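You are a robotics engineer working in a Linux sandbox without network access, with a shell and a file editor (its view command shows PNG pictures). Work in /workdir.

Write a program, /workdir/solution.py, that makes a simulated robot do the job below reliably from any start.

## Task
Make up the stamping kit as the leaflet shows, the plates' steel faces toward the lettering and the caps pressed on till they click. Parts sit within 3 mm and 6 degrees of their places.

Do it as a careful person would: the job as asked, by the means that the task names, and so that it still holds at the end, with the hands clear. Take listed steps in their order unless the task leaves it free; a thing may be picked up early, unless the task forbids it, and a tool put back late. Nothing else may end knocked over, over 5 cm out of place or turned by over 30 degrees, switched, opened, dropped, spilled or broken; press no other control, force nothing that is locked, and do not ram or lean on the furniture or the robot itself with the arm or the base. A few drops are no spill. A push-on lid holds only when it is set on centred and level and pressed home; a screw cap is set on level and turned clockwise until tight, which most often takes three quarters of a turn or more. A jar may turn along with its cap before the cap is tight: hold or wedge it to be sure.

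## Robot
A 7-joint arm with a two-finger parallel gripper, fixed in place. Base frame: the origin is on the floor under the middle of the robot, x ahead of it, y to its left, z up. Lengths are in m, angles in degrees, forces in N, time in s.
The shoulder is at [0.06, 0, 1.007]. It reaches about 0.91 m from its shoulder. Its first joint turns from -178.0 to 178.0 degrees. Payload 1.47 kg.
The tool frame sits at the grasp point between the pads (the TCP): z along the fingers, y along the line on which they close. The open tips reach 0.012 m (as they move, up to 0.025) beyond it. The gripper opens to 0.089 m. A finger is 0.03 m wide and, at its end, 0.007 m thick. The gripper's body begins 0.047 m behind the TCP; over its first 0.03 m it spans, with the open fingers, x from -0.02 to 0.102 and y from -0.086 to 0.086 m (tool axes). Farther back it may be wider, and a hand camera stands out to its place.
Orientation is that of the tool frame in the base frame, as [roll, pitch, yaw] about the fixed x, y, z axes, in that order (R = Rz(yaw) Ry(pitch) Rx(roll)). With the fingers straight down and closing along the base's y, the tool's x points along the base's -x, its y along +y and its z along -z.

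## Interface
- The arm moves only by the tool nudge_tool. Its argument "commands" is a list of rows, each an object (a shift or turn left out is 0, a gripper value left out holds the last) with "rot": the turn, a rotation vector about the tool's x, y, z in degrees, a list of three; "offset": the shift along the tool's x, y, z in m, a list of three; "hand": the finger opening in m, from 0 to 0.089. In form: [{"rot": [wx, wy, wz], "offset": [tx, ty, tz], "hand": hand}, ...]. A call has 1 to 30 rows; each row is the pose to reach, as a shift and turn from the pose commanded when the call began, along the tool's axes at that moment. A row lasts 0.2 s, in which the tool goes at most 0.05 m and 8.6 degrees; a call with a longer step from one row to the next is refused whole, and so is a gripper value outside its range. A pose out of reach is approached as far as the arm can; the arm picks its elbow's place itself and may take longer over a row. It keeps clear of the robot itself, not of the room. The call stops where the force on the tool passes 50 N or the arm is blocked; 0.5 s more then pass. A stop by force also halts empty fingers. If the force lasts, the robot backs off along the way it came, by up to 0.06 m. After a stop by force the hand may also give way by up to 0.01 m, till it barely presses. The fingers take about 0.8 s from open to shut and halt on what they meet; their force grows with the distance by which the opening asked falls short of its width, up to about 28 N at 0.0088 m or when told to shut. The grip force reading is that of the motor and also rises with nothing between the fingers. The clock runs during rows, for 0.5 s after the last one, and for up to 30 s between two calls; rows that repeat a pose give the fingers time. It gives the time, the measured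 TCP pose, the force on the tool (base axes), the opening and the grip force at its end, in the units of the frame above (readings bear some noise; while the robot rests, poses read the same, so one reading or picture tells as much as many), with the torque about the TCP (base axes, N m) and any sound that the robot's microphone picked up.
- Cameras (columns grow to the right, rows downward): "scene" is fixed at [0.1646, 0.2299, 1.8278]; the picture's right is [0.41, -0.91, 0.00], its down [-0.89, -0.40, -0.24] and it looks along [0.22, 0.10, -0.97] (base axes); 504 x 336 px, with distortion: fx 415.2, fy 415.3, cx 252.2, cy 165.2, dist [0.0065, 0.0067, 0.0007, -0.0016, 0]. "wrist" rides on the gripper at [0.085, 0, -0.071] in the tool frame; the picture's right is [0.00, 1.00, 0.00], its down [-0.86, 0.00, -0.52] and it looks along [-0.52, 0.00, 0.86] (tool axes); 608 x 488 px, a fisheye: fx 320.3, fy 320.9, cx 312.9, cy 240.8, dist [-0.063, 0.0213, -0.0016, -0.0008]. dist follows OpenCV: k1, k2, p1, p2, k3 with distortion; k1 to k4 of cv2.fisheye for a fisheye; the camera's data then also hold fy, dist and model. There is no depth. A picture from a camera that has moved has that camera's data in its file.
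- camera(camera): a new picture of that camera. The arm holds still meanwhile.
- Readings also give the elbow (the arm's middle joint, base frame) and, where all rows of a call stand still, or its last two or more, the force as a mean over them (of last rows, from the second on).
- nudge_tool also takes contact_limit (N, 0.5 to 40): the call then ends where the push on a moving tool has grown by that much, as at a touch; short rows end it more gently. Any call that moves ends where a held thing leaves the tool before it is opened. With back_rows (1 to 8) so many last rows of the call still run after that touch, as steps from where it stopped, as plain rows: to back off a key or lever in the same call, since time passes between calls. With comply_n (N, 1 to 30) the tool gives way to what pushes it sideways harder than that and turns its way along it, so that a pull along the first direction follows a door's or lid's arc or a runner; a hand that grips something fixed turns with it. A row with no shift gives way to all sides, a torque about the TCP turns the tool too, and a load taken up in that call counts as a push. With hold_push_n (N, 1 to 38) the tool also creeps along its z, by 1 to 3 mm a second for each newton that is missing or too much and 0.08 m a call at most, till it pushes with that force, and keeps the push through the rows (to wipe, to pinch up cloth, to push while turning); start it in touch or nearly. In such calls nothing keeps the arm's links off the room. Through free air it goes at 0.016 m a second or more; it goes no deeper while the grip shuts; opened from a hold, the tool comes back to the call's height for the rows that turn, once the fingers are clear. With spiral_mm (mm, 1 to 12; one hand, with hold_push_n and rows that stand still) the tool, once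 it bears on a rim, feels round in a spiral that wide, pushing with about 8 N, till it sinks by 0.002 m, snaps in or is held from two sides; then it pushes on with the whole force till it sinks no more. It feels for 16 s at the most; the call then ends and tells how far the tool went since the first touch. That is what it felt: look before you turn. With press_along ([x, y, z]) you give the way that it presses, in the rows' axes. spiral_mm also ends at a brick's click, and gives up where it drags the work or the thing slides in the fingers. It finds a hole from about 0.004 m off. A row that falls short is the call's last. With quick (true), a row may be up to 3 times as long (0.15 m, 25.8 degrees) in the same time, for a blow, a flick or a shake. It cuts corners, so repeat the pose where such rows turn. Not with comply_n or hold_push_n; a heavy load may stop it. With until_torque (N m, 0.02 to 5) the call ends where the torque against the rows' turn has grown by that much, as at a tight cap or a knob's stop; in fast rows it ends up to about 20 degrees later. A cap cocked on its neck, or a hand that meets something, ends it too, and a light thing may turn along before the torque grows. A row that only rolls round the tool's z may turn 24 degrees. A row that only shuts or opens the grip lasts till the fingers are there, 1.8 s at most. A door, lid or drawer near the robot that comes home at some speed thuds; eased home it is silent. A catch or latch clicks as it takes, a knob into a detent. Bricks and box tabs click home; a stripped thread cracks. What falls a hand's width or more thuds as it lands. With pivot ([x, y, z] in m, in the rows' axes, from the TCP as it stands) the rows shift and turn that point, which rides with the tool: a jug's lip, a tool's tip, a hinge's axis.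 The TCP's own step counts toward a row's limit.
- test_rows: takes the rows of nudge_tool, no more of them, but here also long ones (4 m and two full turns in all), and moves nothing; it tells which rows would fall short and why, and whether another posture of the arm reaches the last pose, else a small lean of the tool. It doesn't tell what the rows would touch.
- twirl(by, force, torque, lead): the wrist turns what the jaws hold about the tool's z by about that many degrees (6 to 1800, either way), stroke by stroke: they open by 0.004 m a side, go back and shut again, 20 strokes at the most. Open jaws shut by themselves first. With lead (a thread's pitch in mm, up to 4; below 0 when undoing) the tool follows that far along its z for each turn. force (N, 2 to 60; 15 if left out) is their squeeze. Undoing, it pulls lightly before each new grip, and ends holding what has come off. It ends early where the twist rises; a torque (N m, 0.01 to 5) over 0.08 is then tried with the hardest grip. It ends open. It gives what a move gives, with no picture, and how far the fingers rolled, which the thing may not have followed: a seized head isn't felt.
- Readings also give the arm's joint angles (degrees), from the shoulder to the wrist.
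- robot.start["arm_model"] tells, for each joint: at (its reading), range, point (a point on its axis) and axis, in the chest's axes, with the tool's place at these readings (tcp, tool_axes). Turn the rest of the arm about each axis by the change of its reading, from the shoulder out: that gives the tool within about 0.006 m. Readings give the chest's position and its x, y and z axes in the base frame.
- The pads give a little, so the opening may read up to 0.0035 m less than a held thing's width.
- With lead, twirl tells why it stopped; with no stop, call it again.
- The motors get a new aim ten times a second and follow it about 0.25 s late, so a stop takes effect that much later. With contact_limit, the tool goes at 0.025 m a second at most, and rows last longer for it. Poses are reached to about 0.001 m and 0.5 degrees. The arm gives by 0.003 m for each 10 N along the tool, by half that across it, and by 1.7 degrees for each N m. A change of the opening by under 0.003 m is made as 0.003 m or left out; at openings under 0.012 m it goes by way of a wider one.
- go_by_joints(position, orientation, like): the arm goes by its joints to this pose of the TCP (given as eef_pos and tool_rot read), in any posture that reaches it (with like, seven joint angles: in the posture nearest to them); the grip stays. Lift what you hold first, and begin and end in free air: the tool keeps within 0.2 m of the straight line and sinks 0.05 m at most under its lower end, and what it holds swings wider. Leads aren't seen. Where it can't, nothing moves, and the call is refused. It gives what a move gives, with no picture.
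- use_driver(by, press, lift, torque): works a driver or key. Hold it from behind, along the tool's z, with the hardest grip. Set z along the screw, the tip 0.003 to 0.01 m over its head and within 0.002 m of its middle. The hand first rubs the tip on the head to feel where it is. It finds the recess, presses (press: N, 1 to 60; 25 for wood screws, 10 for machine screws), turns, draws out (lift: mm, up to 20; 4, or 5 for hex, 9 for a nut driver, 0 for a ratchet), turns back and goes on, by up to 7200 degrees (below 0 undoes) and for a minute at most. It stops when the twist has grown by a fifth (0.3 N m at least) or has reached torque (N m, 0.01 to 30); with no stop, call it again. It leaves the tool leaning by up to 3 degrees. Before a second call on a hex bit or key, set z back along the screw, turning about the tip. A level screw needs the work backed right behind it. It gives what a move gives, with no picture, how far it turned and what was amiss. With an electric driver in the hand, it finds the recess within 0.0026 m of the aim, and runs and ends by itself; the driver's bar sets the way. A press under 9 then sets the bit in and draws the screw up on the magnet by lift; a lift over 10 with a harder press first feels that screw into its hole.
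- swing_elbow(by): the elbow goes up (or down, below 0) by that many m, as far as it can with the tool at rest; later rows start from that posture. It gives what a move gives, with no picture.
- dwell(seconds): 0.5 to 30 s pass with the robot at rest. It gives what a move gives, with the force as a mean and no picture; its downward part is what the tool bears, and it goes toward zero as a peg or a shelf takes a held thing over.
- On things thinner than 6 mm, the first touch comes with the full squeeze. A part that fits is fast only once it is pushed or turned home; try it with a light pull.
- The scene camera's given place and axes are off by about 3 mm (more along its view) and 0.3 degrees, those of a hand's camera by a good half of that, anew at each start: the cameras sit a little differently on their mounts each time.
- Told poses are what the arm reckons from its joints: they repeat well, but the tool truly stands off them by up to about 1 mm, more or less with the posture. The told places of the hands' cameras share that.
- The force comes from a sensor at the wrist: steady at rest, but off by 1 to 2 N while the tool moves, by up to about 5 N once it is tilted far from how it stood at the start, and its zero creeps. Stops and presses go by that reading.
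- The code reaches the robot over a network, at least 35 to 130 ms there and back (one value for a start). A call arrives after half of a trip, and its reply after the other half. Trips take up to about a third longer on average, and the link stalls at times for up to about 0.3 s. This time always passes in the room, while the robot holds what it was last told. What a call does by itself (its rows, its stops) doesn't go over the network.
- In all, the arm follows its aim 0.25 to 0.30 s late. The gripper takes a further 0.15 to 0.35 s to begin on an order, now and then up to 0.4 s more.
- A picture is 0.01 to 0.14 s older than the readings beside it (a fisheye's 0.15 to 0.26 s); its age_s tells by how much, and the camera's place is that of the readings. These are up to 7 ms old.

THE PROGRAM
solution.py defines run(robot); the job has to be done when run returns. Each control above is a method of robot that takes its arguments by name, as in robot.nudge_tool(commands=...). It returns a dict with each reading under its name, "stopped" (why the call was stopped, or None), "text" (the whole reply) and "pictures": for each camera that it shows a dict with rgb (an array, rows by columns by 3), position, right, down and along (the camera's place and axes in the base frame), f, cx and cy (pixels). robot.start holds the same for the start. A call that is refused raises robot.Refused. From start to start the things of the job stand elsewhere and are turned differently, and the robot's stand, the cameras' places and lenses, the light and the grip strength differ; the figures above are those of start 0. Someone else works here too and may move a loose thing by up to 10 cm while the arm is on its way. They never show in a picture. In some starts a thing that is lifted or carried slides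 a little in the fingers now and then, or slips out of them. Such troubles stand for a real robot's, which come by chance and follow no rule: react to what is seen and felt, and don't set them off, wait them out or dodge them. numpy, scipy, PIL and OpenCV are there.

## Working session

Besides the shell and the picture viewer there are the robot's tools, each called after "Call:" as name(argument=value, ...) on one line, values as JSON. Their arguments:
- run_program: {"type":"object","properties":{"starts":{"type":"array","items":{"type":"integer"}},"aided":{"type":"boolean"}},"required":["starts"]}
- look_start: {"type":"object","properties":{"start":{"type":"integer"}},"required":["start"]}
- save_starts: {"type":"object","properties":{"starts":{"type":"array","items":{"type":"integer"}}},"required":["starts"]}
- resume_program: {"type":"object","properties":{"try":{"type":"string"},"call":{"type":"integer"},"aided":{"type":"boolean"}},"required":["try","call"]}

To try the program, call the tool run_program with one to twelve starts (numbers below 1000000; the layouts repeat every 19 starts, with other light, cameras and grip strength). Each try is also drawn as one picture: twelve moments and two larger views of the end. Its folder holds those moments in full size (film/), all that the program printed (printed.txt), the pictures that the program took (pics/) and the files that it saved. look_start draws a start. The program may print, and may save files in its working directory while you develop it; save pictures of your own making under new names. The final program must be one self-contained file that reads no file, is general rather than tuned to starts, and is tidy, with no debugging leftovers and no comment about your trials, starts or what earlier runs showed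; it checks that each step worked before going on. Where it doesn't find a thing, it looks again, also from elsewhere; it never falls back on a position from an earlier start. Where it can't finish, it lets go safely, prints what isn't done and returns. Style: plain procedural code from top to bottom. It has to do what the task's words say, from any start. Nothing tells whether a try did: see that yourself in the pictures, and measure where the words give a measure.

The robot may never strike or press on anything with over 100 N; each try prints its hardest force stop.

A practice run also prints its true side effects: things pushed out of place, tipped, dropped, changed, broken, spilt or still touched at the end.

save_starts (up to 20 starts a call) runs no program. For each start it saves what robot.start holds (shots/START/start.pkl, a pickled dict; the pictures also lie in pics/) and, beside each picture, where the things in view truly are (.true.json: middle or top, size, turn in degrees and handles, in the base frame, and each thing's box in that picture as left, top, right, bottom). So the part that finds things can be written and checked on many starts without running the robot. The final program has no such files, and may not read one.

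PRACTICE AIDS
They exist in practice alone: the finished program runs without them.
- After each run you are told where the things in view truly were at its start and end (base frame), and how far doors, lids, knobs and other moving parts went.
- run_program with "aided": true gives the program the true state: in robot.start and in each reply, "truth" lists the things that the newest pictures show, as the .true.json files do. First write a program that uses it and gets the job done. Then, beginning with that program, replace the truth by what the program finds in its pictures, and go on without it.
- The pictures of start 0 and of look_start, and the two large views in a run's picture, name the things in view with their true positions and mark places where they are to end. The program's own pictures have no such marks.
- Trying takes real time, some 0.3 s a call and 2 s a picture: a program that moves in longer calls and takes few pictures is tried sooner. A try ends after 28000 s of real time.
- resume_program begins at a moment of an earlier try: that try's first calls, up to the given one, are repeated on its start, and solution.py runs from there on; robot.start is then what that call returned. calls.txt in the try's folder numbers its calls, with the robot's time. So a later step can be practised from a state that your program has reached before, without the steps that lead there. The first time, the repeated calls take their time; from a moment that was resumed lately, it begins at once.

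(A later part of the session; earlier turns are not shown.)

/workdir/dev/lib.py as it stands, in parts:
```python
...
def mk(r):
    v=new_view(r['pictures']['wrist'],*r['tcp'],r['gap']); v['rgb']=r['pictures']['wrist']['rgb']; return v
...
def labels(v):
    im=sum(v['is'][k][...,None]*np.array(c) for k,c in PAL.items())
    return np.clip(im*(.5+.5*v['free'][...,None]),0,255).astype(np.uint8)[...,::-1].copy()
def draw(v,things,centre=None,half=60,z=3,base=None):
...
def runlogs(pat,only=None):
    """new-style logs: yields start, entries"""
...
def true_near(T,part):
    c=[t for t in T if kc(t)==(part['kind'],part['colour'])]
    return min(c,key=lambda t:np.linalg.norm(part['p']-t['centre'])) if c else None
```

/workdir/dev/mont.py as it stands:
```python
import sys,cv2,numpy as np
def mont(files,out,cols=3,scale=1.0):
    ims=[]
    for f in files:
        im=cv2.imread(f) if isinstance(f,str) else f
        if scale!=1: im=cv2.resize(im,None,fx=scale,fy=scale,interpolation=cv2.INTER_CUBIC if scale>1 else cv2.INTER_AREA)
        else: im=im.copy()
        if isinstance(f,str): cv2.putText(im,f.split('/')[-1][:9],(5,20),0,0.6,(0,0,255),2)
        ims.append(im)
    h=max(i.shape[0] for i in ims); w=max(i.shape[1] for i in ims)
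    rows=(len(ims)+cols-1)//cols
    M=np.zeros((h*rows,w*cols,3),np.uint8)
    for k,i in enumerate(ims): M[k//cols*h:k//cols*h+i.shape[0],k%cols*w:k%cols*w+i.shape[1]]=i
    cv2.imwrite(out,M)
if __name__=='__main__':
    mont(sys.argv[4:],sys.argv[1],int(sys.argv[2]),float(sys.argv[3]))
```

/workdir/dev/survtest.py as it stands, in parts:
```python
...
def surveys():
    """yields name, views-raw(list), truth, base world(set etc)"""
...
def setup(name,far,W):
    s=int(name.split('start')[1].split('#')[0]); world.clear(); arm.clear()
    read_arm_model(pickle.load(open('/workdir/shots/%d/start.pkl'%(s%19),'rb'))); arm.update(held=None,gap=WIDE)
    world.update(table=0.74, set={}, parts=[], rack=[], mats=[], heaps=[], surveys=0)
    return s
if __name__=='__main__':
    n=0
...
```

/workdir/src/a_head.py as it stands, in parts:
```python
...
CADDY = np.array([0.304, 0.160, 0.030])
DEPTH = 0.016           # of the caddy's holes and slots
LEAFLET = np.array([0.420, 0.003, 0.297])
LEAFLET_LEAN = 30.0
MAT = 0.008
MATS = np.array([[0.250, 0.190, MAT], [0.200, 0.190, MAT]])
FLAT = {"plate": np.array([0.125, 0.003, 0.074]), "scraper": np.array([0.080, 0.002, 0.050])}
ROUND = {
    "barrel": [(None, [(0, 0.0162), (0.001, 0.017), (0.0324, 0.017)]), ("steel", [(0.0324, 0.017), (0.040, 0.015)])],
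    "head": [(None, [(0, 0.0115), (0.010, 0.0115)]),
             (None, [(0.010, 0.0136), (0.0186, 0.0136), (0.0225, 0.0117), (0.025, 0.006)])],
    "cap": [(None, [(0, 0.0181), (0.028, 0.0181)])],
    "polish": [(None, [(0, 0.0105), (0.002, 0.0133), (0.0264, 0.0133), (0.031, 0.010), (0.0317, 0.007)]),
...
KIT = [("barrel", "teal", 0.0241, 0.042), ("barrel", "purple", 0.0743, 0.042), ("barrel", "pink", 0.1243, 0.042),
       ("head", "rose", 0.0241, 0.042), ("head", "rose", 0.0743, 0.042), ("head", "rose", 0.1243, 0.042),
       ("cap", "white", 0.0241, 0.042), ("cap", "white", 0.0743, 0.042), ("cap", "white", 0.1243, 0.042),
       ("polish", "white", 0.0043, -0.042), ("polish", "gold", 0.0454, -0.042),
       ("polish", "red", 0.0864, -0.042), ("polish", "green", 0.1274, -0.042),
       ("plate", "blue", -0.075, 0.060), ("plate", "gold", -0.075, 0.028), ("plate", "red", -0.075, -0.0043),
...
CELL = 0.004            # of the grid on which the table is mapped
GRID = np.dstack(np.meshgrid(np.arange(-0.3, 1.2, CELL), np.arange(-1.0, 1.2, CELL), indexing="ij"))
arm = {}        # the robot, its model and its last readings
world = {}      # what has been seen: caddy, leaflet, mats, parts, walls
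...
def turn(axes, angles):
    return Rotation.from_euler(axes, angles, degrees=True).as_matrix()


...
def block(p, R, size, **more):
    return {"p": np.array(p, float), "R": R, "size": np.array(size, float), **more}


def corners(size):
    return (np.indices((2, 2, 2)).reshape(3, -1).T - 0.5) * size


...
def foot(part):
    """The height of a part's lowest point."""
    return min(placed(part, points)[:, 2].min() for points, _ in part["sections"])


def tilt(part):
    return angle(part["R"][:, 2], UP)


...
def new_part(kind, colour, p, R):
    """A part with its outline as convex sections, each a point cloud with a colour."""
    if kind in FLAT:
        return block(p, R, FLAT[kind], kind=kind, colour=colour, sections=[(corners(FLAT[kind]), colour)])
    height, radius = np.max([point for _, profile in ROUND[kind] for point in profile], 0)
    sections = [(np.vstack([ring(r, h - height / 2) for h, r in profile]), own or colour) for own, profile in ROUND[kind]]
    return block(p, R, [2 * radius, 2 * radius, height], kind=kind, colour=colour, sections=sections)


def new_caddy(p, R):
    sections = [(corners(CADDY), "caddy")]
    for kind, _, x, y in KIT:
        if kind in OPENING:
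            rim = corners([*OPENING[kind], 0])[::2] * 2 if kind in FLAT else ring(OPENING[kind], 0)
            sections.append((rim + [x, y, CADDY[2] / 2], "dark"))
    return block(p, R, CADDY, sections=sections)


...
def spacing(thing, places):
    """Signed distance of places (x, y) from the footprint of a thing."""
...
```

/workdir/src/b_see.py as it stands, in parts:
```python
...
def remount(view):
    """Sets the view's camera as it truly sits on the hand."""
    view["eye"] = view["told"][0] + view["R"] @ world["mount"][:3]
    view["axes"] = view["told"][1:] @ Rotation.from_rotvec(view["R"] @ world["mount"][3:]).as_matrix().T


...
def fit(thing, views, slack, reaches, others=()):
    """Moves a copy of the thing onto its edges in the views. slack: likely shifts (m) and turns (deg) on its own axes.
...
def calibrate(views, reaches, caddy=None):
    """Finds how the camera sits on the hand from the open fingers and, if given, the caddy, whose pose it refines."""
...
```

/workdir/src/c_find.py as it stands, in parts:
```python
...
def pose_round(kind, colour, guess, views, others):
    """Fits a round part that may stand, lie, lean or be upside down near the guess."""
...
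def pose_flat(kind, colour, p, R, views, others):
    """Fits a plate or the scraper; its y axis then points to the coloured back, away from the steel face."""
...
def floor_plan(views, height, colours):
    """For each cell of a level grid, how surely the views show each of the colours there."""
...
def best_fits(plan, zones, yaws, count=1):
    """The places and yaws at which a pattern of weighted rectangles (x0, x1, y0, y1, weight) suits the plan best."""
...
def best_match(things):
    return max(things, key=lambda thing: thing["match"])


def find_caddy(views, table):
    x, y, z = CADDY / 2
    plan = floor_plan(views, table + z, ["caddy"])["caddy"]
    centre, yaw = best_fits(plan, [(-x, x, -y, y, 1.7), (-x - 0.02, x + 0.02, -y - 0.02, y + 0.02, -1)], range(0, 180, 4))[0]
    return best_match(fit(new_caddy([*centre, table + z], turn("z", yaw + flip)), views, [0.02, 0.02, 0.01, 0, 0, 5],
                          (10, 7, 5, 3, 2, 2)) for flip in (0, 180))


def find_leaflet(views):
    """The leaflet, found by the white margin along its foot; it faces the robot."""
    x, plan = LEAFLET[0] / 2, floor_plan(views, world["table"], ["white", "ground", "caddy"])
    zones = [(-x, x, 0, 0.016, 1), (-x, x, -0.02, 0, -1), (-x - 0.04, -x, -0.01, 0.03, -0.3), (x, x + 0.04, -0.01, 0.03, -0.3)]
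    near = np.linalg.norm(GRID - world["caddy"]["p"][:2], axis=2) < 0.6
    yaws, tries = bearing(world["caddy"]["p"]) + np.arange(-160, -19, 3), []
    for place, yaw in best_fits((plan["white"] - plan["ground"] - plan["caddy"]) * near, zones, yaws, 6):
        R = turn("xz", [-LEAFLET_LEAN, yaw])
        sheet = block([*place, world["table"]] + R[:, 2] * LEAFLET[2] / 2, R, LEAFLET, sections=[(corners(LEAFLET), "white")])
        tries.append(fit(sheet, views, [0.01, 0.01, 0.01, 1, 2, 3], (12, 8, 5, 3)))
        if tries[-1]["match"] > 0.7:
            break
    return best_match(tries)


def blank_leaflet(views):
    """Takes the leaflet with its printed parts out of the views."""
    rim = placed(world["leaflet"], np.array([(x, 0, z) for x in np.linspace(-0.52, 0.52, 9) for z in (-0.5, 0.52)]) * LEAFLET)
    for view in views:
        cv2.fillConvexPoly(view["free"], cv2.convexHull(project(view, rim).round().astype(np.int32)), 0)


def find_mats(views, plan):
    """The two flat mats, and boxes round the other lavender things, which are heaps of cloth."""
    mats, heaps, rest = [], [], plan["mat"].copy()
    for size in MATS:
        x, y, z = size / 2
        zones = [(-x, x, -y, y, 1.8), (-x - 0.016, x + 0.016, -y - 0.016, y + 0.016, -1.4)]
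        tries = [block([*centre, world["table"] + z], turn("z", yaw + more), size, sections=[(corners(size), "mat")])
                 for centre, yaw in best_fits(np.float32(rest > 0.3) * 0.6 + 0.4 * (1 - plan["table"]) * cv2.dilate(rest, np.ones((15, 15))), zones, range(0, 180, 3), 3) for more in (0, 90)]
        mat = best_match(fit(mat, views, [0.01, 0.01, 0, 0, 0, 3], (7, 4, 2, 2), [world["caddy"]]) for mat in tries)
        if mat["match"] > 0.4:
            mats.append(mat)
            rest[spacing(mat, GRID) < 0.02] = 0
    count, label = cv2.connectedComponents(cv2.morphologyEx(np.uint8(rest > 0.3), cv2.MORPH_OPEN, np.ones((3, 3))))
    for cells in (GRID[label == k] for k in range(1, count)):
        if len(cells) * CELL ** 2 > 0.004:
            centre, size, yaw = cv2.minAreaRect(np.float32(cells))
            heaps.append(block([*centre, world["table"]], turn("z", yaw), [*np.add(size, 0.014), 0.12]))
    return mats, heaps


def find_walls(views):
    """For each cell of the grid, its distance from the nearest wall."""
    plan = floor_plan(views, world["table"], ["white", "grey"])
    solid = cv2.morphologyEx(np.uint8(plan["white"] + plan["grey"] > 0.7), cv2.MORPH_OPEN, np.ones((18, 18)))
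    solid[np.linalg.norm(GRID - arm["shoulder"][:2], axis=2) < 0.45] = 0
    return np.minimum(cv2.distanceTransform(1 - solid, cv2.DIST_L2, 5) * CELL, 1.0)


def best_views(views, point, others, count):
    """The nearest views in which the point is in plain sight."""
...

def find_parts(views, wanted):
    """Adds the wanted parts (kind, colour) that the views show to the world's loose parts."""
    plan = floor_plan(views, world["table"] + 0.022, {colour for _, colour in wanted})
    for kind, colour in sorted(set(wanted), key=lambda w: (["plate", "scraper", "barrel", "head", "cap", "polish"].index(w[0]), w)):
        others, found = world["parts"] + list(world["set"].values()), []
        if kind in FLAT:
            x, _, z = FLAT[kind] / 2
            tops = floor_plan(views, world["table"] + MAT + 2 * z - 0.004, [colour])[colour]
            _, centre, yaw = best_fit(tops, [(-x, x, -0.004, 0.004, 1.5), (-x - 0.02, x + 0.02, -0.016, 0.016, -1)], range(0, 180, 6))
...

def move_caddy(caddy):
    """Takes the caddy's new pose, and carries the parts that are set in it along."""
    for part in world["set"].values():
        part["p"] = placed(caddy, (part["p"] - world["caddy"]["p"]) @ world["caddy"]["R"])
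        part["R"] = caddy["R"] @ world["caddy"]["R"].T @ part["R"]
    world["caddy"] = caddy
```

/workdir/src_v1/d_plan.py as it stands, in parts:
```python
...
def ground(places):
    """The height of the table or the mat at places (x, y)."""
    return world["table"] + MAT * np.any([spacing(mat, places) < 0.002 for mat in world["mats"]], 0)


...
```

```bash
cd /workdir && python3 - <<'EOF'
p='src/c_find.py'; s=open(p).read()
i=s.index('def find_mats'); j=s.index('def find_walls')
s=s[:i]+'''def find_mats(views):
    """Finds the two flat mats, where the table is bare, and boxes round the other lavender things: heaps of cloth."""
    plan = floor_plan(views, world["table"] + MAT / 2, ["table", "mat"])
    world.update(mats=[], heaps=[], bare=plan["table"] + plan["mat"])
    cover = (1 - plan["table"]) * cv2.dilate(np.float32(plan["mat"] > 0.3), np.ones((13, 13)))
    cover[spacing(world["caddy"], GRID) < 0] = 0
    for size in MATS:
        x, y, z = size / 2
        centre, yaw = best_fits(cover, [(-x, x, -y, y, 2), (-x - 0.016, x + 0.016, -y - 0.016, y + 0.016, -1.3)], range(0, 180, 3))[0]
        mat = best_match(fit(box([*centre, world["table"] + z], turn("z", yaw + more), size, "mat"), views,
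                             [0.01, 0.01, 0, 0, 0, 3], (7, 4, 2, 2), [world["caddy"]]) for more in (0, 90))
        world["mats"].append(mat)
        cover[spacing(mat, GRID) < 0.02] = 0
    count, label = cv2.connectedComponents(np.uint8(cover * plan["mat"] > 0.2))
    for cells in (GRID[label == k] for k in range(1, count)):
        if len(cells) * CELL ** 2 > 0.004:
            centre, size, yaw = cv2.minAreaRect(np.float32(cells))
            world["heaps"].append(block([*centre, world["table"]], turn("z", yaw), [*np.add(size, 0.01), 0.12]))


'''+s[j:]
s=s.replace('''        R = turn("xz", [-LEAFLET_LEAN, yaw])
        sheet = block([*place, world["table"]] + R[:, 2] * LEAFLET[2] / 2, R, LEAFLET, sections=[(corners(LEAFLET), "white")])
''','''        R = turn("xz", [-LEAFLET_LEAN, yaw])
        sheet = box([*place, world["table"]] + R[:, 2] * LEAFLET[2] / 2, R, LEAFLET, "white")
''')
i=s.index('def find_parts'); j=s.index('def move_caddy')
s=s[:i]+'''def credit(part):
    """How sure a fitted part is: well matched, seen enough, and resting on something."""
    off = max(world["table"] - foot(part), foot(part) - ground(part["p"][:2]) - CADDY[2] * (spacing(world["caddy"], part["p"][:2]) < 0.01))
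    return part["match"] * min(1, 0.3 + part["seen"] / 80) - 25 * max(0, off - 0.008 * (1 + (part["kind"] in FLAT)))


def find_flat(views, kind, colour):
    """The plate or scraper of that colour, found by its upper edge."""
    x, _, z = FLAT[kind] / 2
    tops = floor_plan(views, world["table"] + MAT + 2 * z - 0.004, [colour])[colour]
    centre, yaw = best_fits(tops, [(-x, x, -0.004, 0.004, 1.5), (-x - 0.02, x + 0.02, -0.016, 0.016, -1)], range(0, 180, 6))[0]
    return pose_flat(kind, colour, [*centre, world["table"] + MAT + z], turn("z", yaw), views, known_parts())


def find_round(views, kind, colour, count):
    """Fits round parts to the strongest patches of their colour, till that many are sure."""
    plan = floor_plan(views, world["table"] + 0.022, [colour])[colour]
    score = cv2.GaussianBlur(plan, (0, 0), 1.5) - cv2.GaussianBlur(plan, (0, 0), 8)
    score[np.min([spacing(thing, GRID) for thing in world["mats"] + [world["caddy"]]], 0) > 0.3] = 0
    score[(world["walls"] < 0.03) | (np.linalg.norm(GRID - arm["shoulder"][:2], axis=2) < 0.2)] = 0
    score[spacing(world["leaflet"], GRID) < -0.005] = 0
    score[spacing(world["caddy"], GRID) < -0.012] *= 0.5
    for other in known_parts():
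        score[spacing(other, GRID) < 0.003] = 0
    found, others = [], known_parts() + [world["caddy"]]
    while score.max() > 0.08 and len(found) < count + 4 and sum(credit(part) > 0.6 for part in found) < count:
        guess = np.r_[GRID[np.unravel_index(score.argmax(), score.shape)], world["table"] + 0.022]
        score[np.linalg.norm(GRID - guess[:2], axis=2) < 0.025] = 0
        found.append(pose_round(kind, colour, guess, best_views(views, guess, others, 3), others))
    return found


def read_fixtures(views, table):
    """Finds the caddy on a table of about that height, then the leaflet and the walls."""
    caddy = find_caddy(views, table)
    if caddy["match"] < 0.35:
        return False
    move_caddy(caddy)
    world["table"] = caddy["p"][2] - CADDY[2] / 2
    world["leaflet"] = find_leaflet(views)
    blank_leaflet(views)
    world["walls"] = find_walls(views)
    return world["leaflet"]["match"] > 0.35


def read_parts(views):
    """Finds the parts that are neither set nor held, and the rack that the flat ones stand in."""
    wanted = [step[:2] for k, step in enumerate(KIT) if k not in world["set"]]
    if arm["held"]:
        wanted.remove(name_of(arm["held"]))
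    earlier, world["parts"] = world["parts"], []
    for name in sorted(set(wanted), key=lambda name: (name[0] in ROUND, wanted.index(name))):
        found = [find_flat(views, *name)] if name[0] in FLAT else find_round(views, *name, wanted.count(name))
        others = known_parts() + [world["caddy"]]
        found += [fit(part, best_views(views, part["p"], others, 3), [0.002] * 3 + [3, 3, 0], (4, 2, 2), others)
                  for part in earlier if name_of(part) == name]
        for part in sorted(found, key=credit, reverse=True):
            apart = all(np.linalg.norm(part["p"] - other["p"]) > 0.02 for other in known_parts())
            if name in wanted and apart and credit(part) > 0.25:
                world["parts"].append(part)
                wanted.remove(name)
    slots = [block([*part["p"][:2], world["table"] + MAT], part["R"], [0.150, 0.038, 2 * DEPTH])
             for part in world["parts"] if part["kind"] in FLAT and spacing(world["mats"][0], part["p"][:2]) < 0]
    world["rack"] = slots + [old for old in world["rack"] if all(spacing(slot, old["p"][:2]) > 0 for slot in slots)]


'''+s[j:]
open(p,'w').write(s)

p='src/a_head.py'; s=open(p).read()
s=s.replace('''def corners(size):''','''def box(p, R, size, colour):
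    return block(p, R, size, sections=[(corners(size), colour)])


def corners(size):''')
s=s.replace('''        return block(p, R, FLAT[kind], kind=kind, colour=colour, sections=[(corners(FLAT[kind]), colour)])
''','''        return dict(box(p, R, FLAT[kind], colour), kind=kind, colour=colour)
''')
s=s.replace('''def new_caddy(p, R):''','''def name_of(part):
    return part["kind"], part["colour"]


def known_parts():
    return world["parts"] + list(world["set"].values())


def new_caddy(p, R):''')
open(p,'w').write(s)
EOF
cat > /tmp/t5.py <<'EOF'
exec(open('/workdir/dev/survtest.py').read().split("if __name__")[0])
sel=sys.argv[1] if len(sys.argv)>1 else ''
par=int(sys.argv[2]) if len(sys.argv)>2 else None
for n,(name,far,near,T,W) in enumerate(surveys()):
    if sel not in name or (par is not None and n%2!=par): continue
    if 'start10#' in name and name[-1] not in '01': continue
    setup(name,far,W); world['mount']=np.zeros(6)
    V=[mk(r) for r in far]; calibrate(V[:1],(12,8,5,3,2,2)); [remount(v) for v in V]
    t0=time.time(); ok=read_fixtures(V,.74); N=[mk(r) for r in near]; calibrate(V+N,(4,3,2,2),world['caddy']); world['table']=world['caddy']['p'][2]-.015
    if W: world['set']=W['set']
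    T=list(T)
    for r in far+near:
        T+=[t for t in r.get('truth',[]) if all(np.linalg.norm(np.subtract(u['centre'],t['centre']))>.01 for u in T)]
    blank_leaflet(N); find_mats(V); read_parts(V+N)
    o='%s %s n=%d heaps %d %.0fs mincred %.2f'%(name,ok,len(known_parts()),len(world['heaps']),time.time()-t0,min(credit(p) for p in world['parts']))
    for p in world['parts']:
        t=true_near(T,p)
        if not t or np.linalg.norm(p['p']-t['centre'])>.005 or abs(tilt(p)-t['tilt'])>15 or credit(p)<.45:
            o+='\n     %s %s c %.2f m %.2f n %d tilt %.0f foot %.0f'%(*name_of(p),credit(p),p['match'],p['seen'],tilt(p),(foot(p)-.74)*1e3)+(' err %s tt %d'%(np.round((p['p']-t['centre'])*1e3),t['tilt']) if t else ' ?')
    print(o,flush=True)
EOF
(python3 /tmp/t5.py '' 0 > /tmp/o0 2>&1 & python3 /tmp/t5.py '' 1 > /tmp/o1 2>&1; wait); cat /tmp/o0 /tmp/o1
```

```text
007_start19 True n=17 heaps 1 10s mincred 0.49
     cap white c 1.00 m 1.00 n 141 tilt 0 foot 10 err [118.  68.   5.] tt 18
     cap white c 0.95 m 0.95 n 144 tilt 0 foot 11 err [146.  12.   6.] tt 18
     polish gold c 0.81 m 0.81 n 233 tilt 92 foot -8 err [-1.  8. -9.] tt 90
     polish green c 0.93 m 0.93 n 236 tilt 0 foot 2 err [-1.  3. -6.] tt 0
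008_start21 True n=17 heaps 1 11s mincred 0.49
     barrel purple c 0.69 m 0.69 n 178 tilt 153 foot -5 err [-3.  4.  2.] tt 90
     cap white c 0.99 m 0.99 n 144 tilt 0 foot 10 err [ 99. -88.   2.] tt 0
     cap white c 0.98 m 0.98 n 143 tilt 0 foot 9 err [ 41. -46.   1.] tt 0
     polish gold c 0.57 m 0.73 n 87 tilt 77 foot -15 err [-2. -1. -9.] tt 90
008_start23 True n=17 heaps 1 12s mincred 0.47
     cap white c 0.87 m 0.87 n 143 tilt 23 foot -1 err [ 143. -150.   -1.] tt 24
     cap white c 0.71 m 0.71 n 143 tilt 16 foot -3 err [ -35. -116.   -5.] tt 24
     polish white c 0.54 m 0.86 n 26 tilt 78 foot 1 err [384. 171. -17.] tt 0
     polish green c 1.04 m 1.04 n 90 tilt 0 foot -7 err [ -6.  -0. -15.] tt 0
008_start25 True n=17 heaps 1 10s mincred 0.58
     plate gold c 0.73 m 0.73 n 312 tilt 6 foot 11 err [4. 1. 4.] tt 0
     head rose c 0.77 m 0.77 n 57 tilt 0 foot 0 err [-1. -1. -0.] tt 90
     cap white c 0.90 m 0.90 n 144 tilt 0 foot 11 err [ -0. -61.   3.] tt 0
     polish gold c 0.58 m 0.87 n 75 tilt 107 foot -19 err [ -4.   4. -17.] tt 90
     polish red c 0.92 m 0.92 n 171 tilt 0 foot 3 err [-1. -1. -5.] tt 0
     polish green c 0.91 m 0.91 n 171 tilt 0 foot 3 err [-2.  0. -5.] tt 0
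008_start29 True n=17 heaps 1 10s mincred 0.47
     scraper orange c 0.82 m 0.82 n 272 tilt 3 foot 14 err [0. 1. 7.] tt 0
     head rose c 0.79 m 0.79 n 109 tilt 17 foot 3 err [ 3. -2. -2.] tt 0
     cap white c 0.93 m 0.93 n 142 tilt 0 foot 6 err [ 88. -85.  -2.] tt 0
     cap white c 0.91 m 0.91 n 140 tilt 0 foot 7 err [ 45. -43.  -1.] tt 0
008_start31 True n=17 heaps 1 11s mincred 0.48
     plate blue c 0.54 m 0.54 n 393 tilt 12 foot 6 err [6. 6. 1.] tt 0
     head rose c 0.72 m 0.72 n 116 tilt 17 foot -1 err [ 3. -2.  2.] tt 90
     cap white c 1.03 m 1.03 n 142 tilt 0 foot 9 err [-97.   8.   1.] tt 0
     cap white c 0.99 m 0.99 n 141 tilt 0 foot 10 err [ 39. -42.   2.] tt 0
     polish white c 0.52 m 0.81 n 28 tilt 79 foot 4 err [376. 200. -14.] tt 0
     polish gold c 0.91 m 0.91 n 81 tilt 0 foot -5 err [ -5.   3. -13.] tt 0
     polish green c 0.98 m 0.99 n 88 tilt 0 foot -8 err [ -3.   1. -16.] tt 0
008_start34 True n=17 heaps 1 10s mincred 0.47
     barrel pink c 0.87 m 0.87 n 199 tilt 0 foot 12 err [ 1. -3.  4.] tt 0
     head rose c 0.69 m 0.69 n 146 tilt 70 foot 5 err [ 3. -5. -1.] tt 0
     cap white c 0.95 m 0.95 n 140 tilt 0 foot 11 err [ 42. -45.   3.] tt 0
     polish gold c 0.94 m 0.94 n 257 tilt 0 foot 2 err [-1.  3. -6.] tt 0
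011_start14#0 True n=17 heaps 1 13s mincred 0.42
     plate gold c 0.42 m 0.42 n 916 tilt 1 foot 8 err [1. 1. 1.] tt 0
     cap white c 0.97 m 0.97 n 143 tilt 0 foot 9 err [ 84. -87.   1.] tt 0
     cap white c 0.84 m 0.84 n 143 tilt 0 foot 9 err [ 43. -43.   1.] tt 0
011_start16#0 True n=17 heaps 1 14s mincred 0.43
     plate gold c 0.43 m 0.43 n 801 tilt 0 foot 9 err [-1.  1.  1.] tt 0
     scraper orange c 0.62 m 0.62 n 610 tilt 5 foot 14 err [-0.  0.  6.] tt 0
     cap white c 0.99 m 0.99 n 142 tilt 0 foot 10 err [ 43. -42.   2.] tt 0
     cap white c 0.94 m 0.94 n 140 tilt 0 foot 10 err [  99. -109.    2.] tt 0
012_start0#1 True n=17 heaps 1 9s mincred 0.36
     plate gold c 0.36 m 0.36 n 781 tilt 1 foot 8 err [1. 0. 0.] tt 0
012_start10#0 True n=17 heaps 1 14s mincred 0.39
     plate gold c 0.39 m 0.39 n 939 tilt 3 foot 10 err [-3.  1.  2.] tt 0
     cap white c 0.94 m 0.94 n 131 tilt 0 foot 9 err [ 43. -41.   1.] tt 0
     cap white c 0.90 m 0.90 n 144 tilt 0 foot 8 err [ 85. -84.  -0.] tt 0
012_start18#0 True n=17 heaps 1 13s mincred 0.38
     plate blue c 0.41 m 0.41 n 890 tilt 1 foot 10 err [-0.  1.  2.] tt 0
     plate gold c 0.38 m 0.38 n 608 tilt 6 foot 9 err [1. 5. 2.] tt 0
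     scraper orange c 0.62 m 0.62 n 655 tilt 6 foot 13 err [-1.  1.  6.] tt 0
     head rose c 0.74 m 0.74 n 103 tilt 0 foot 0 err [ 1. -3. -3.] tt 57
     cap white c 0.95 m 0.95 n 144 tilt 0 foot 8 err [108.  51.   3.] tt 18
     cap white c 0.92 m 0.92 n 141 tilt 0 foot 8 err [ 55. 108.   3.] tt 18
012_start5#0 True n=17 heaps 1 14s mincred 0.45
     plate gold c 0.45 m 0.45 n 890 tilt 2 foot 8 err [-1. -0.  0.] tt 0
     cap white c 1.03 m 1.03 n 143 tilt 0 foot 8 err [ 97. -77.  -0.] tt 0
     cap white c 0.69 m 0.69 n 123 tilt 20 foot 0 err [-59. -32.  -2.] tt 0
007_start20 True n=17 heaps 1 11s mincred 0.55
     plate gold c 0.62 m 0.62 n 336 tilt 12 foot 13 err [7. 4. 6.] tt 0
     plate red c 0.61 m 0.61 n 312 tilt 7 foot 10 err [5. 5. 3.] tt 0
     barrel purple c 0.71 m 0.71 n 193 tilt 100 foot -4 err [ 2. -5. -3.] tt 90
     head rose c 0.81 m 0.81 n 115 tilt 157 foot 3 err [ 0. -0.  4.] tt 180
     cap white c 1.00 m 1.00 n 142 tilt 0 foot 7 err [ -0. -82.  -1.] tt 0
     cap white c 0.96 m 0.96 n 143 tilt 0 foot 6 err [  -1. -143.   -2.] tt 0
     polish red c 0.55 m 0.86 n 92 tilt 180 foot -20 err [  1.  -0. -28.] tt 0
008_start22 True n=17 heaps 1 11s mincred 0.29
     plate blue c 0.72 m 0.72 n 312 tilt 5 foot 10 err [4. 3. 3.] tt 0
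     plate gold c 0.63 m 0.63 n 407 tilt 14 foot 10 err [10.  4.  2.] tt 0
     plate red c 0.65 m 0.65 n 338 tilt 9 foot 11 err [7. 4. 3.] tt 0
     head rose c 0.94 m 0.94 n 89 tilt 180 foot 5 err [ 1. -2. -4.] tt 0
     head rose c 0.81 m 0.91 n 47 tilt 0 foot 3 err [ 1.  0. -5.] tt 0
     cap white c 0.92 m 0.92 n 143 tilt 0 foot 8 err [  1. -60.  -0.] tt 0
     cap white c 0.88 m 0.88 n 140 tilt 23 foot 1 err [  31. -164.   -2.] tt 0
     polish gold c 0.29 m 0.29 n 226 tilt 35 foot 10 err [216. -31.   3.] tt 0
     polish red c 0.91 m 0.91 n 173 tilt 0 foot -6 err [ -3.   2. -14.] tt 0
     polish green c 0.93 m 0.93 n 154 tilt 0 foot -7 err [ -3.   5. -15.] tt 0
008_start24 True n=17 heaps 1 10s mincred 0.48
     cap white c 0.99 m 0.99 n 142 tilt 0 foot 11 err [ 96. -76.   3.] tt 0
     cap white c 0.84 m 0.84 n 142 tilt 20 foot 2 err [-60. -31.  -1.] tt 0
     polish gold c 0.87 m 0.87 n 185 tilt 0 foot 0 err [-5.  4. -8.] tt 0
008_start28 True n=17 heaps 1 10s mincred 0.42
     plate blue c 0.45 m 0.45 n 412 tilt 3 foot 5 err [-0.  3. -2.] tt 0
     plate gold c 0.42 m 0.42 n 408 tilt 1 foot 5 err [ 1.  3. -2.] tt 0
     barrel purple c 0.70 m 0.70 n 196 tilt 0 foot 13 err [-2. -3.  5.] tt 0
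     head rose c 0.68 m 0.68 n 76 tilt 11 foot -9 err [-1. -4. -7.] tt 180
     cap white c 0.84 m 0.84 n 144 tilt 0 foot 9 err [ 70. -53.   1.] tt 0
     cap white c 0.79 m 0.79 n 142 tilt 25 foot 4 err [ 107. -159.    3.] tt 0
     polish white c 0.89 m 0.89 n 198 tilt 0 foot 0 err [-3.  2. -8.] tt 0
     polish gold c 0.89 m 0.89 n 172 tilt 0 foot -2 err [ -5.   4. -10.] tt 0
     polish red c 0.78 m 0.78 n 247 tilt 0 foot -5 err [ 1. -0. -5.] tt 0
     polish green c 0.92 m 0.92 n 170 tilt 0 foot 0 err [-4.  2. -8.] tt 0
008_start30 True n=16 heaps 1 10s mincred 0.53
     plate red c 0.61 m 0.61 n 379 tilt 9 foot 7 err [ 7. -0.  1.] tt 0
     cap white c 0.98 m 0.98 n 128 tilt 0 foot 12 err [  1. -84.   4.] tt 0
     polish gold c 1.01 m 1.01 n 170 tilt 0 foot -8 err [ -3.   5. -16.] tt 0
     polish green c 0.87 m 1.01 n 172 tilt 0 foot -13 err [ -5.   3. -21.] tt 0
008_start32 True n=17 heaps 1 11s mincred 0.59
     plate gold c 0.65 m 0.65 n 312 tilt 6 foot 15 err [3. 2. 8.] tt 0
     plate red c 0.61 m 0.61 n 236 tilt 2 foot 13 err [ 0. -3.  7.] tt 0
     head rose c 0.68 m 0.68 n 89 tilt 151 foot 1 err [-0. -2.  3.] tt 90
     cap white c 1.00 m 1.00 n 142 tilt 0 foot 10 err [ 82. -65.   2.] tt 0
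     cap white c 0.97 m 0.97 n 144 tilt 0 foot 11 err [  78. -125.    3.] tt 0
     polish gold c 0.68 m 0.85 n 84 tilt 79 foot -15 err [ -1.   3. -10.] tt 90
008_start37 True n=17 heaps 1 10s mincred 0.41
     plate gold c 0.41 m 0.41 n 414 tilt 4 foot 6 err [2. 1. 0.] tt 0
     barrel purple c 0.71 m 0.71 n 209 tilt 25 foot -3 err [ 5. -2. -3.] tt 23
     head rose c 0.72 m 0.72 n 101 tilt 165 foot 1 err [ 3. -2. -1.] tt 57
     cap white c 1.01 m 1.01 n 143 tilt 0 foot 7 err [111.  49.   2.] tt 18
     cap white c 0.98 m 0.98 n 142 tilt 0 foot 8 err [ 57. 106.   3.] tt 18
     cap white c 0.75 m 0.76 n 126 tilt 20 foot -10 err [ 7. -7. -9.] tt 18
011_start14#1 True n=17 heaps 1 6s mincred 0.45
     plate gold c 0.45 m 0.45 n 736 tilt 3 foot 10 err [1. 2. 2.] tt 0
012_start0#0 True n=17 heaps 1 14s mincred 0.34
     plate gold c 0.34 m 0.34 n 767 tilt 1 foot 8 err [ 1. -0.  0.] tt 0
     cap white c 0.98 m 0.98 n 136 tilt 0 foot 7 err [118.  67.   2.] tt 18
     cap white c 0.89 m 0.89 n 143 tilt 0 foot 7 err [146.  11.   2.] tt 18
012_start1#0 True n=17 heaps 1 13s mincred 0.43
     plate gold c 0.43 m 0.43 n 901 tilt 3 foot 7 err [2. 0. 0.] tt 0
     cap white c 0.97 m 0.97 n 130 tilt 0 foot 8 err [ -1. -79.   0.] tt 0
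     cap white c 0.94 m 0.94 n 143 tilt 0 foot 8 err [  -1. -139.   -0.] tt 0
012_start10#1 True n=17 heaps 1 14s mincred 0.42
     plate gold c 0.42 m 0.42 n 940 tilt 3 foot 10 err [-2.  0.  2.] tt 0
     cap white c 0.98 m 0.98 n 144 tilt 0 foot 9 err [ 42. -41.   1.] tt 0
     cap white c 0.93 m 0.93 n 142 tilt 0 foot 10 err [ 84. -84.   2.] tt 0
012_start13#0 True n=17 heaps 1 14s mincred 0.50
     scraper orange c 0.66 m 0.66 n 294 tilt 3 foot 15 err [ 0. -0.  9.] tt 0
     cap white c 0.92 m 0.92 n 140 tilt 0 foot 8 err [  78. -125.    0.] tt 0
     cap white c 0.83 m 0.83 n 133 tilt 0 foot 9 err [ 81. -65.   1.] tt 0
012_start18#1 True n=17 heaps 1 11s mincred 0.38
     plate blue c 0.42 m 0.42 n 903 tilt 1 foot 9 err [-1.  1.  2.] tt 0
     plate gold c 0.38 m 0.38 n 595 tilt 5 foot 9 err [1. 3. 2.] tt 0
     scraper orange c 0.61 m 0.61 n 705 tilt 6 foot 13 err [-1.  1.  6.] tt 0
     head rose c 0.72 m 0.72 n 96 tilt 0 foot -1 err [ 1. -3. -3.] tt 65
     cap white c 0.94 m 0.94 n 140 tilt 0 foot 8 err [ 56. 108.   3.] tt 18
     cap white c 0.92 m 0.92 n 143 tilt 0 foot 8 err [108.  51.   3.] tt 18
012_start5#1 True n=17 heaps 1 13s mincred 0.45
     scraper orange c 0.66 m 0.66 n 582 tilt 5 foot 14 err [ 0. -1.  6.] tt 0
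     cap white c 1.00 m 1.00 n 130 tilt 0 foot 8 err [ 58. -37.   0.] tt 0
     cap white c 0.69 m 0.69 n 139 tilt 21 foot -0 err [-59. -33.  -3.] tt 0
```

```bash
cd /workdir && sed -i 's/credit(part) > 0.25:/credit(part) > 0.2:/' src/c_find.py && grep -h -B3 -A2 'pick False' runs/012_start13/trace.txt runs/012_start0/trace.txt | cut -c1-170 | sed -E 's/ +/ /g'; grep -h 'aim ' runs/01[12]_*/trace.txt | awk '{print $6}' | sort | uniq -c | awk '{printf "%s:%s ",$2,$1}'; echo; grep -h 'examine.*\(plate\|scraper\)' runs/01[12]_*/trace.txt | awk '{printf "%s ",$12}'; echo;  grep -h 'confirm' runs/01[12]_*/trace.txt | awk '{a[$4]=a[$4]" "$11} END{for(k in a) print k,a[k]}'
```

```text
 293.2 === step 5 ('head', 'rose') call 183
 316.9 examine True rose head [0.300 -0.492 0.755] tilt 90 m 0.82 n 158 | err [-1.1 -0.5 1.6] true tilt 90
 316.9 plan_staging 19.9 ('head 6 tilt 60', 0.041999999999999996, [0.504, 0.329, 0.772], 'head -75 tilt 24')
 333.4 pick False gap 0.0425 rose head [0.300 -0.492 0.755] tilt 90 m 0.82 n 158 | err [-1.1 -0.5 1.6] true tilt 90
 361.2 examine True rose head [0.300 -0.491 0.755] tilt 90 m 0.81 n 158 | err [-1. -0.4 1.6] true tilt 90
 361.2 plan_staging 19.1 ('head 3 tilt 60', 0.041999999999999996, [0.504, 0.329, 0.772], 'head -75 tilt 24')
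--
 709.9 orange scraper [0.274 0.543 0.774] tilt 4 m 0.45 n 598 | err [0.5 0.2 1.5] true tilt 0 dyaw -0
 736.2 examine True white polish [0.431 0.477 0.753] tilt 91 m 0.65 n 247 | err [-0.7 0. -0.9] true tilt 90
 736.2 plan_staging 34.3 ('head 130 tilt 24', 0.03, [0.628, 0.12, 0.806], 'head -90 tilt 56')
 756.5 pick False gap 0.0301 white polish [0.431 0.477 0.753] tilt 91 m 0.65 n 247 | err [-3.7 -3. -0.9] true tilt 90
 778.0 examine True white polish [0.434 0.480 0.753] tilt 91 m 0.63 n 246 | err [-0.8 -0.2 -0.9] true tilt 90
 778.0 plan_staging 35.3 ('head 129 tilt 24', 0.03, [0.628, 0.12, 0.806], 'head -90 tilt 56')
--
 853.0 === step 10 ('polish', 'gold') call 517
 878.5 examine True gold polish [0.202 0.708 0.753] tilt 90 m 0.65 n 253 | err [ 0.6 -0.8 -0.6] true tilt 90
 878.5 plan_staging 24.9 ('head 142 tilt 27', 0.03, [0.638, 0.119, 0.796], 'head 120 tilt 62')
 894.7 pick False gap 0.0301 gold polish [0.202 0.708 0.753] tilt 90 m 0.65 n 253 | err [ 0.6 -0.8 0.4] true tilt 90
 919.7 examine True gold polish [0.202 0.708 0.753] tilt 90 m 0.61 n 253 | err [ 0.6 -1.2 0.3] true tilt 90
 919.7 plan_staging 46.0 ('head 148 tilt 2', 0.041999999999999996, [0.348, 0.4, 0.77], 'head 45 tilt 0')
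0.47:1 0.49:1 0.51:1 0.52:1 0.53:2 0.54:2 0.57:1 0.58:1 0.59:3 0.60:2 0.61:1 0.62:3 0.63:4 0.64:3 0.65:3 0.66:7 0.67:4 0.68:10 0.69:10 0.70:7 0.71:8 0.72:3 0.73:5 0.74:5 0.75:5 0.76:5 0.77:2 0.78:3 0.79:2 0.80:2 
0.62 0.62 0.57 0.69 0.83 0.84 0.83 0.81 0.88 0.87 0.95 0.72 0.79 0.75 0.89 0.88 0.87 0.84 0.88 0.80 0.76 0.81 0.85 
scraper  0.84 0.97 0.92 0.82 0.85
      
barrel  0.70 0.82 0.82 0.76 0.70 0.76 0.69 0.72 0.74 0.70 0.74 0.73 0.80 0.88 0.82 0.63 0.67 0.67 0.66 0.67 0.69
cap  0.70 0.90 0.93 0.92 0.86 0.92 0.90 0.87 0.95 0.70 0.70 0.81 0.93 0.94 0.95 0.74 0.67 0.74
push  spiral
plate  0.69 0.84 0.73 0.77 0.71 0.75 0.84 0.67 0.79 0.86 0.86 0.81 0.93 0.87
spiral  spiral
polish  0.90 0.75 0.70 0.83 0.91 0.65 0.55 0.62 0.91 0.79 0.66 0.80 0.85 0.71 0.65 0.77 0.92 0.76 0.66 0.85
noconfirm  
head  0.91 0.94 0.93 0.93 0.94 0.94 0.87 0.85 0.92 0.78 0.77 0.84 0.90 0.84 0.93 0.78 0.75 0.75 0.82 0.83
```

```bash
cd /workdir && cat > /tmp/t6.py <<'EOF'
exec(open('/workdir/dev/lib.py').read())
ims=[]
for s,L in runlogs('012_*',[0,13]):
    W=[r for c,r in L if c=='world'][0]; world.update(W); world['mount']=np.r_[W['mount'],0,0,0]
    for c,r in L:
        if c.endswith('pick') and any(abs(r['t']-t+3)<8 for t in {13:[333],0:[756,894]}[s]):
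            v=mk(r); p=r['tcp'][0]+.055*r['tcp'][1][:,2]
            ims.append(np.vstack([draw(v,[],p,75,3),draw(v,[],p,75,3,labels(v))])); print(s,r['t'])
cv2.imwrite('/tmp/a.png',np.hstack(ims))
EOF
python3 /tmp/t6.py
```

```text
0 747.5
0 888.7
13 333.4
```

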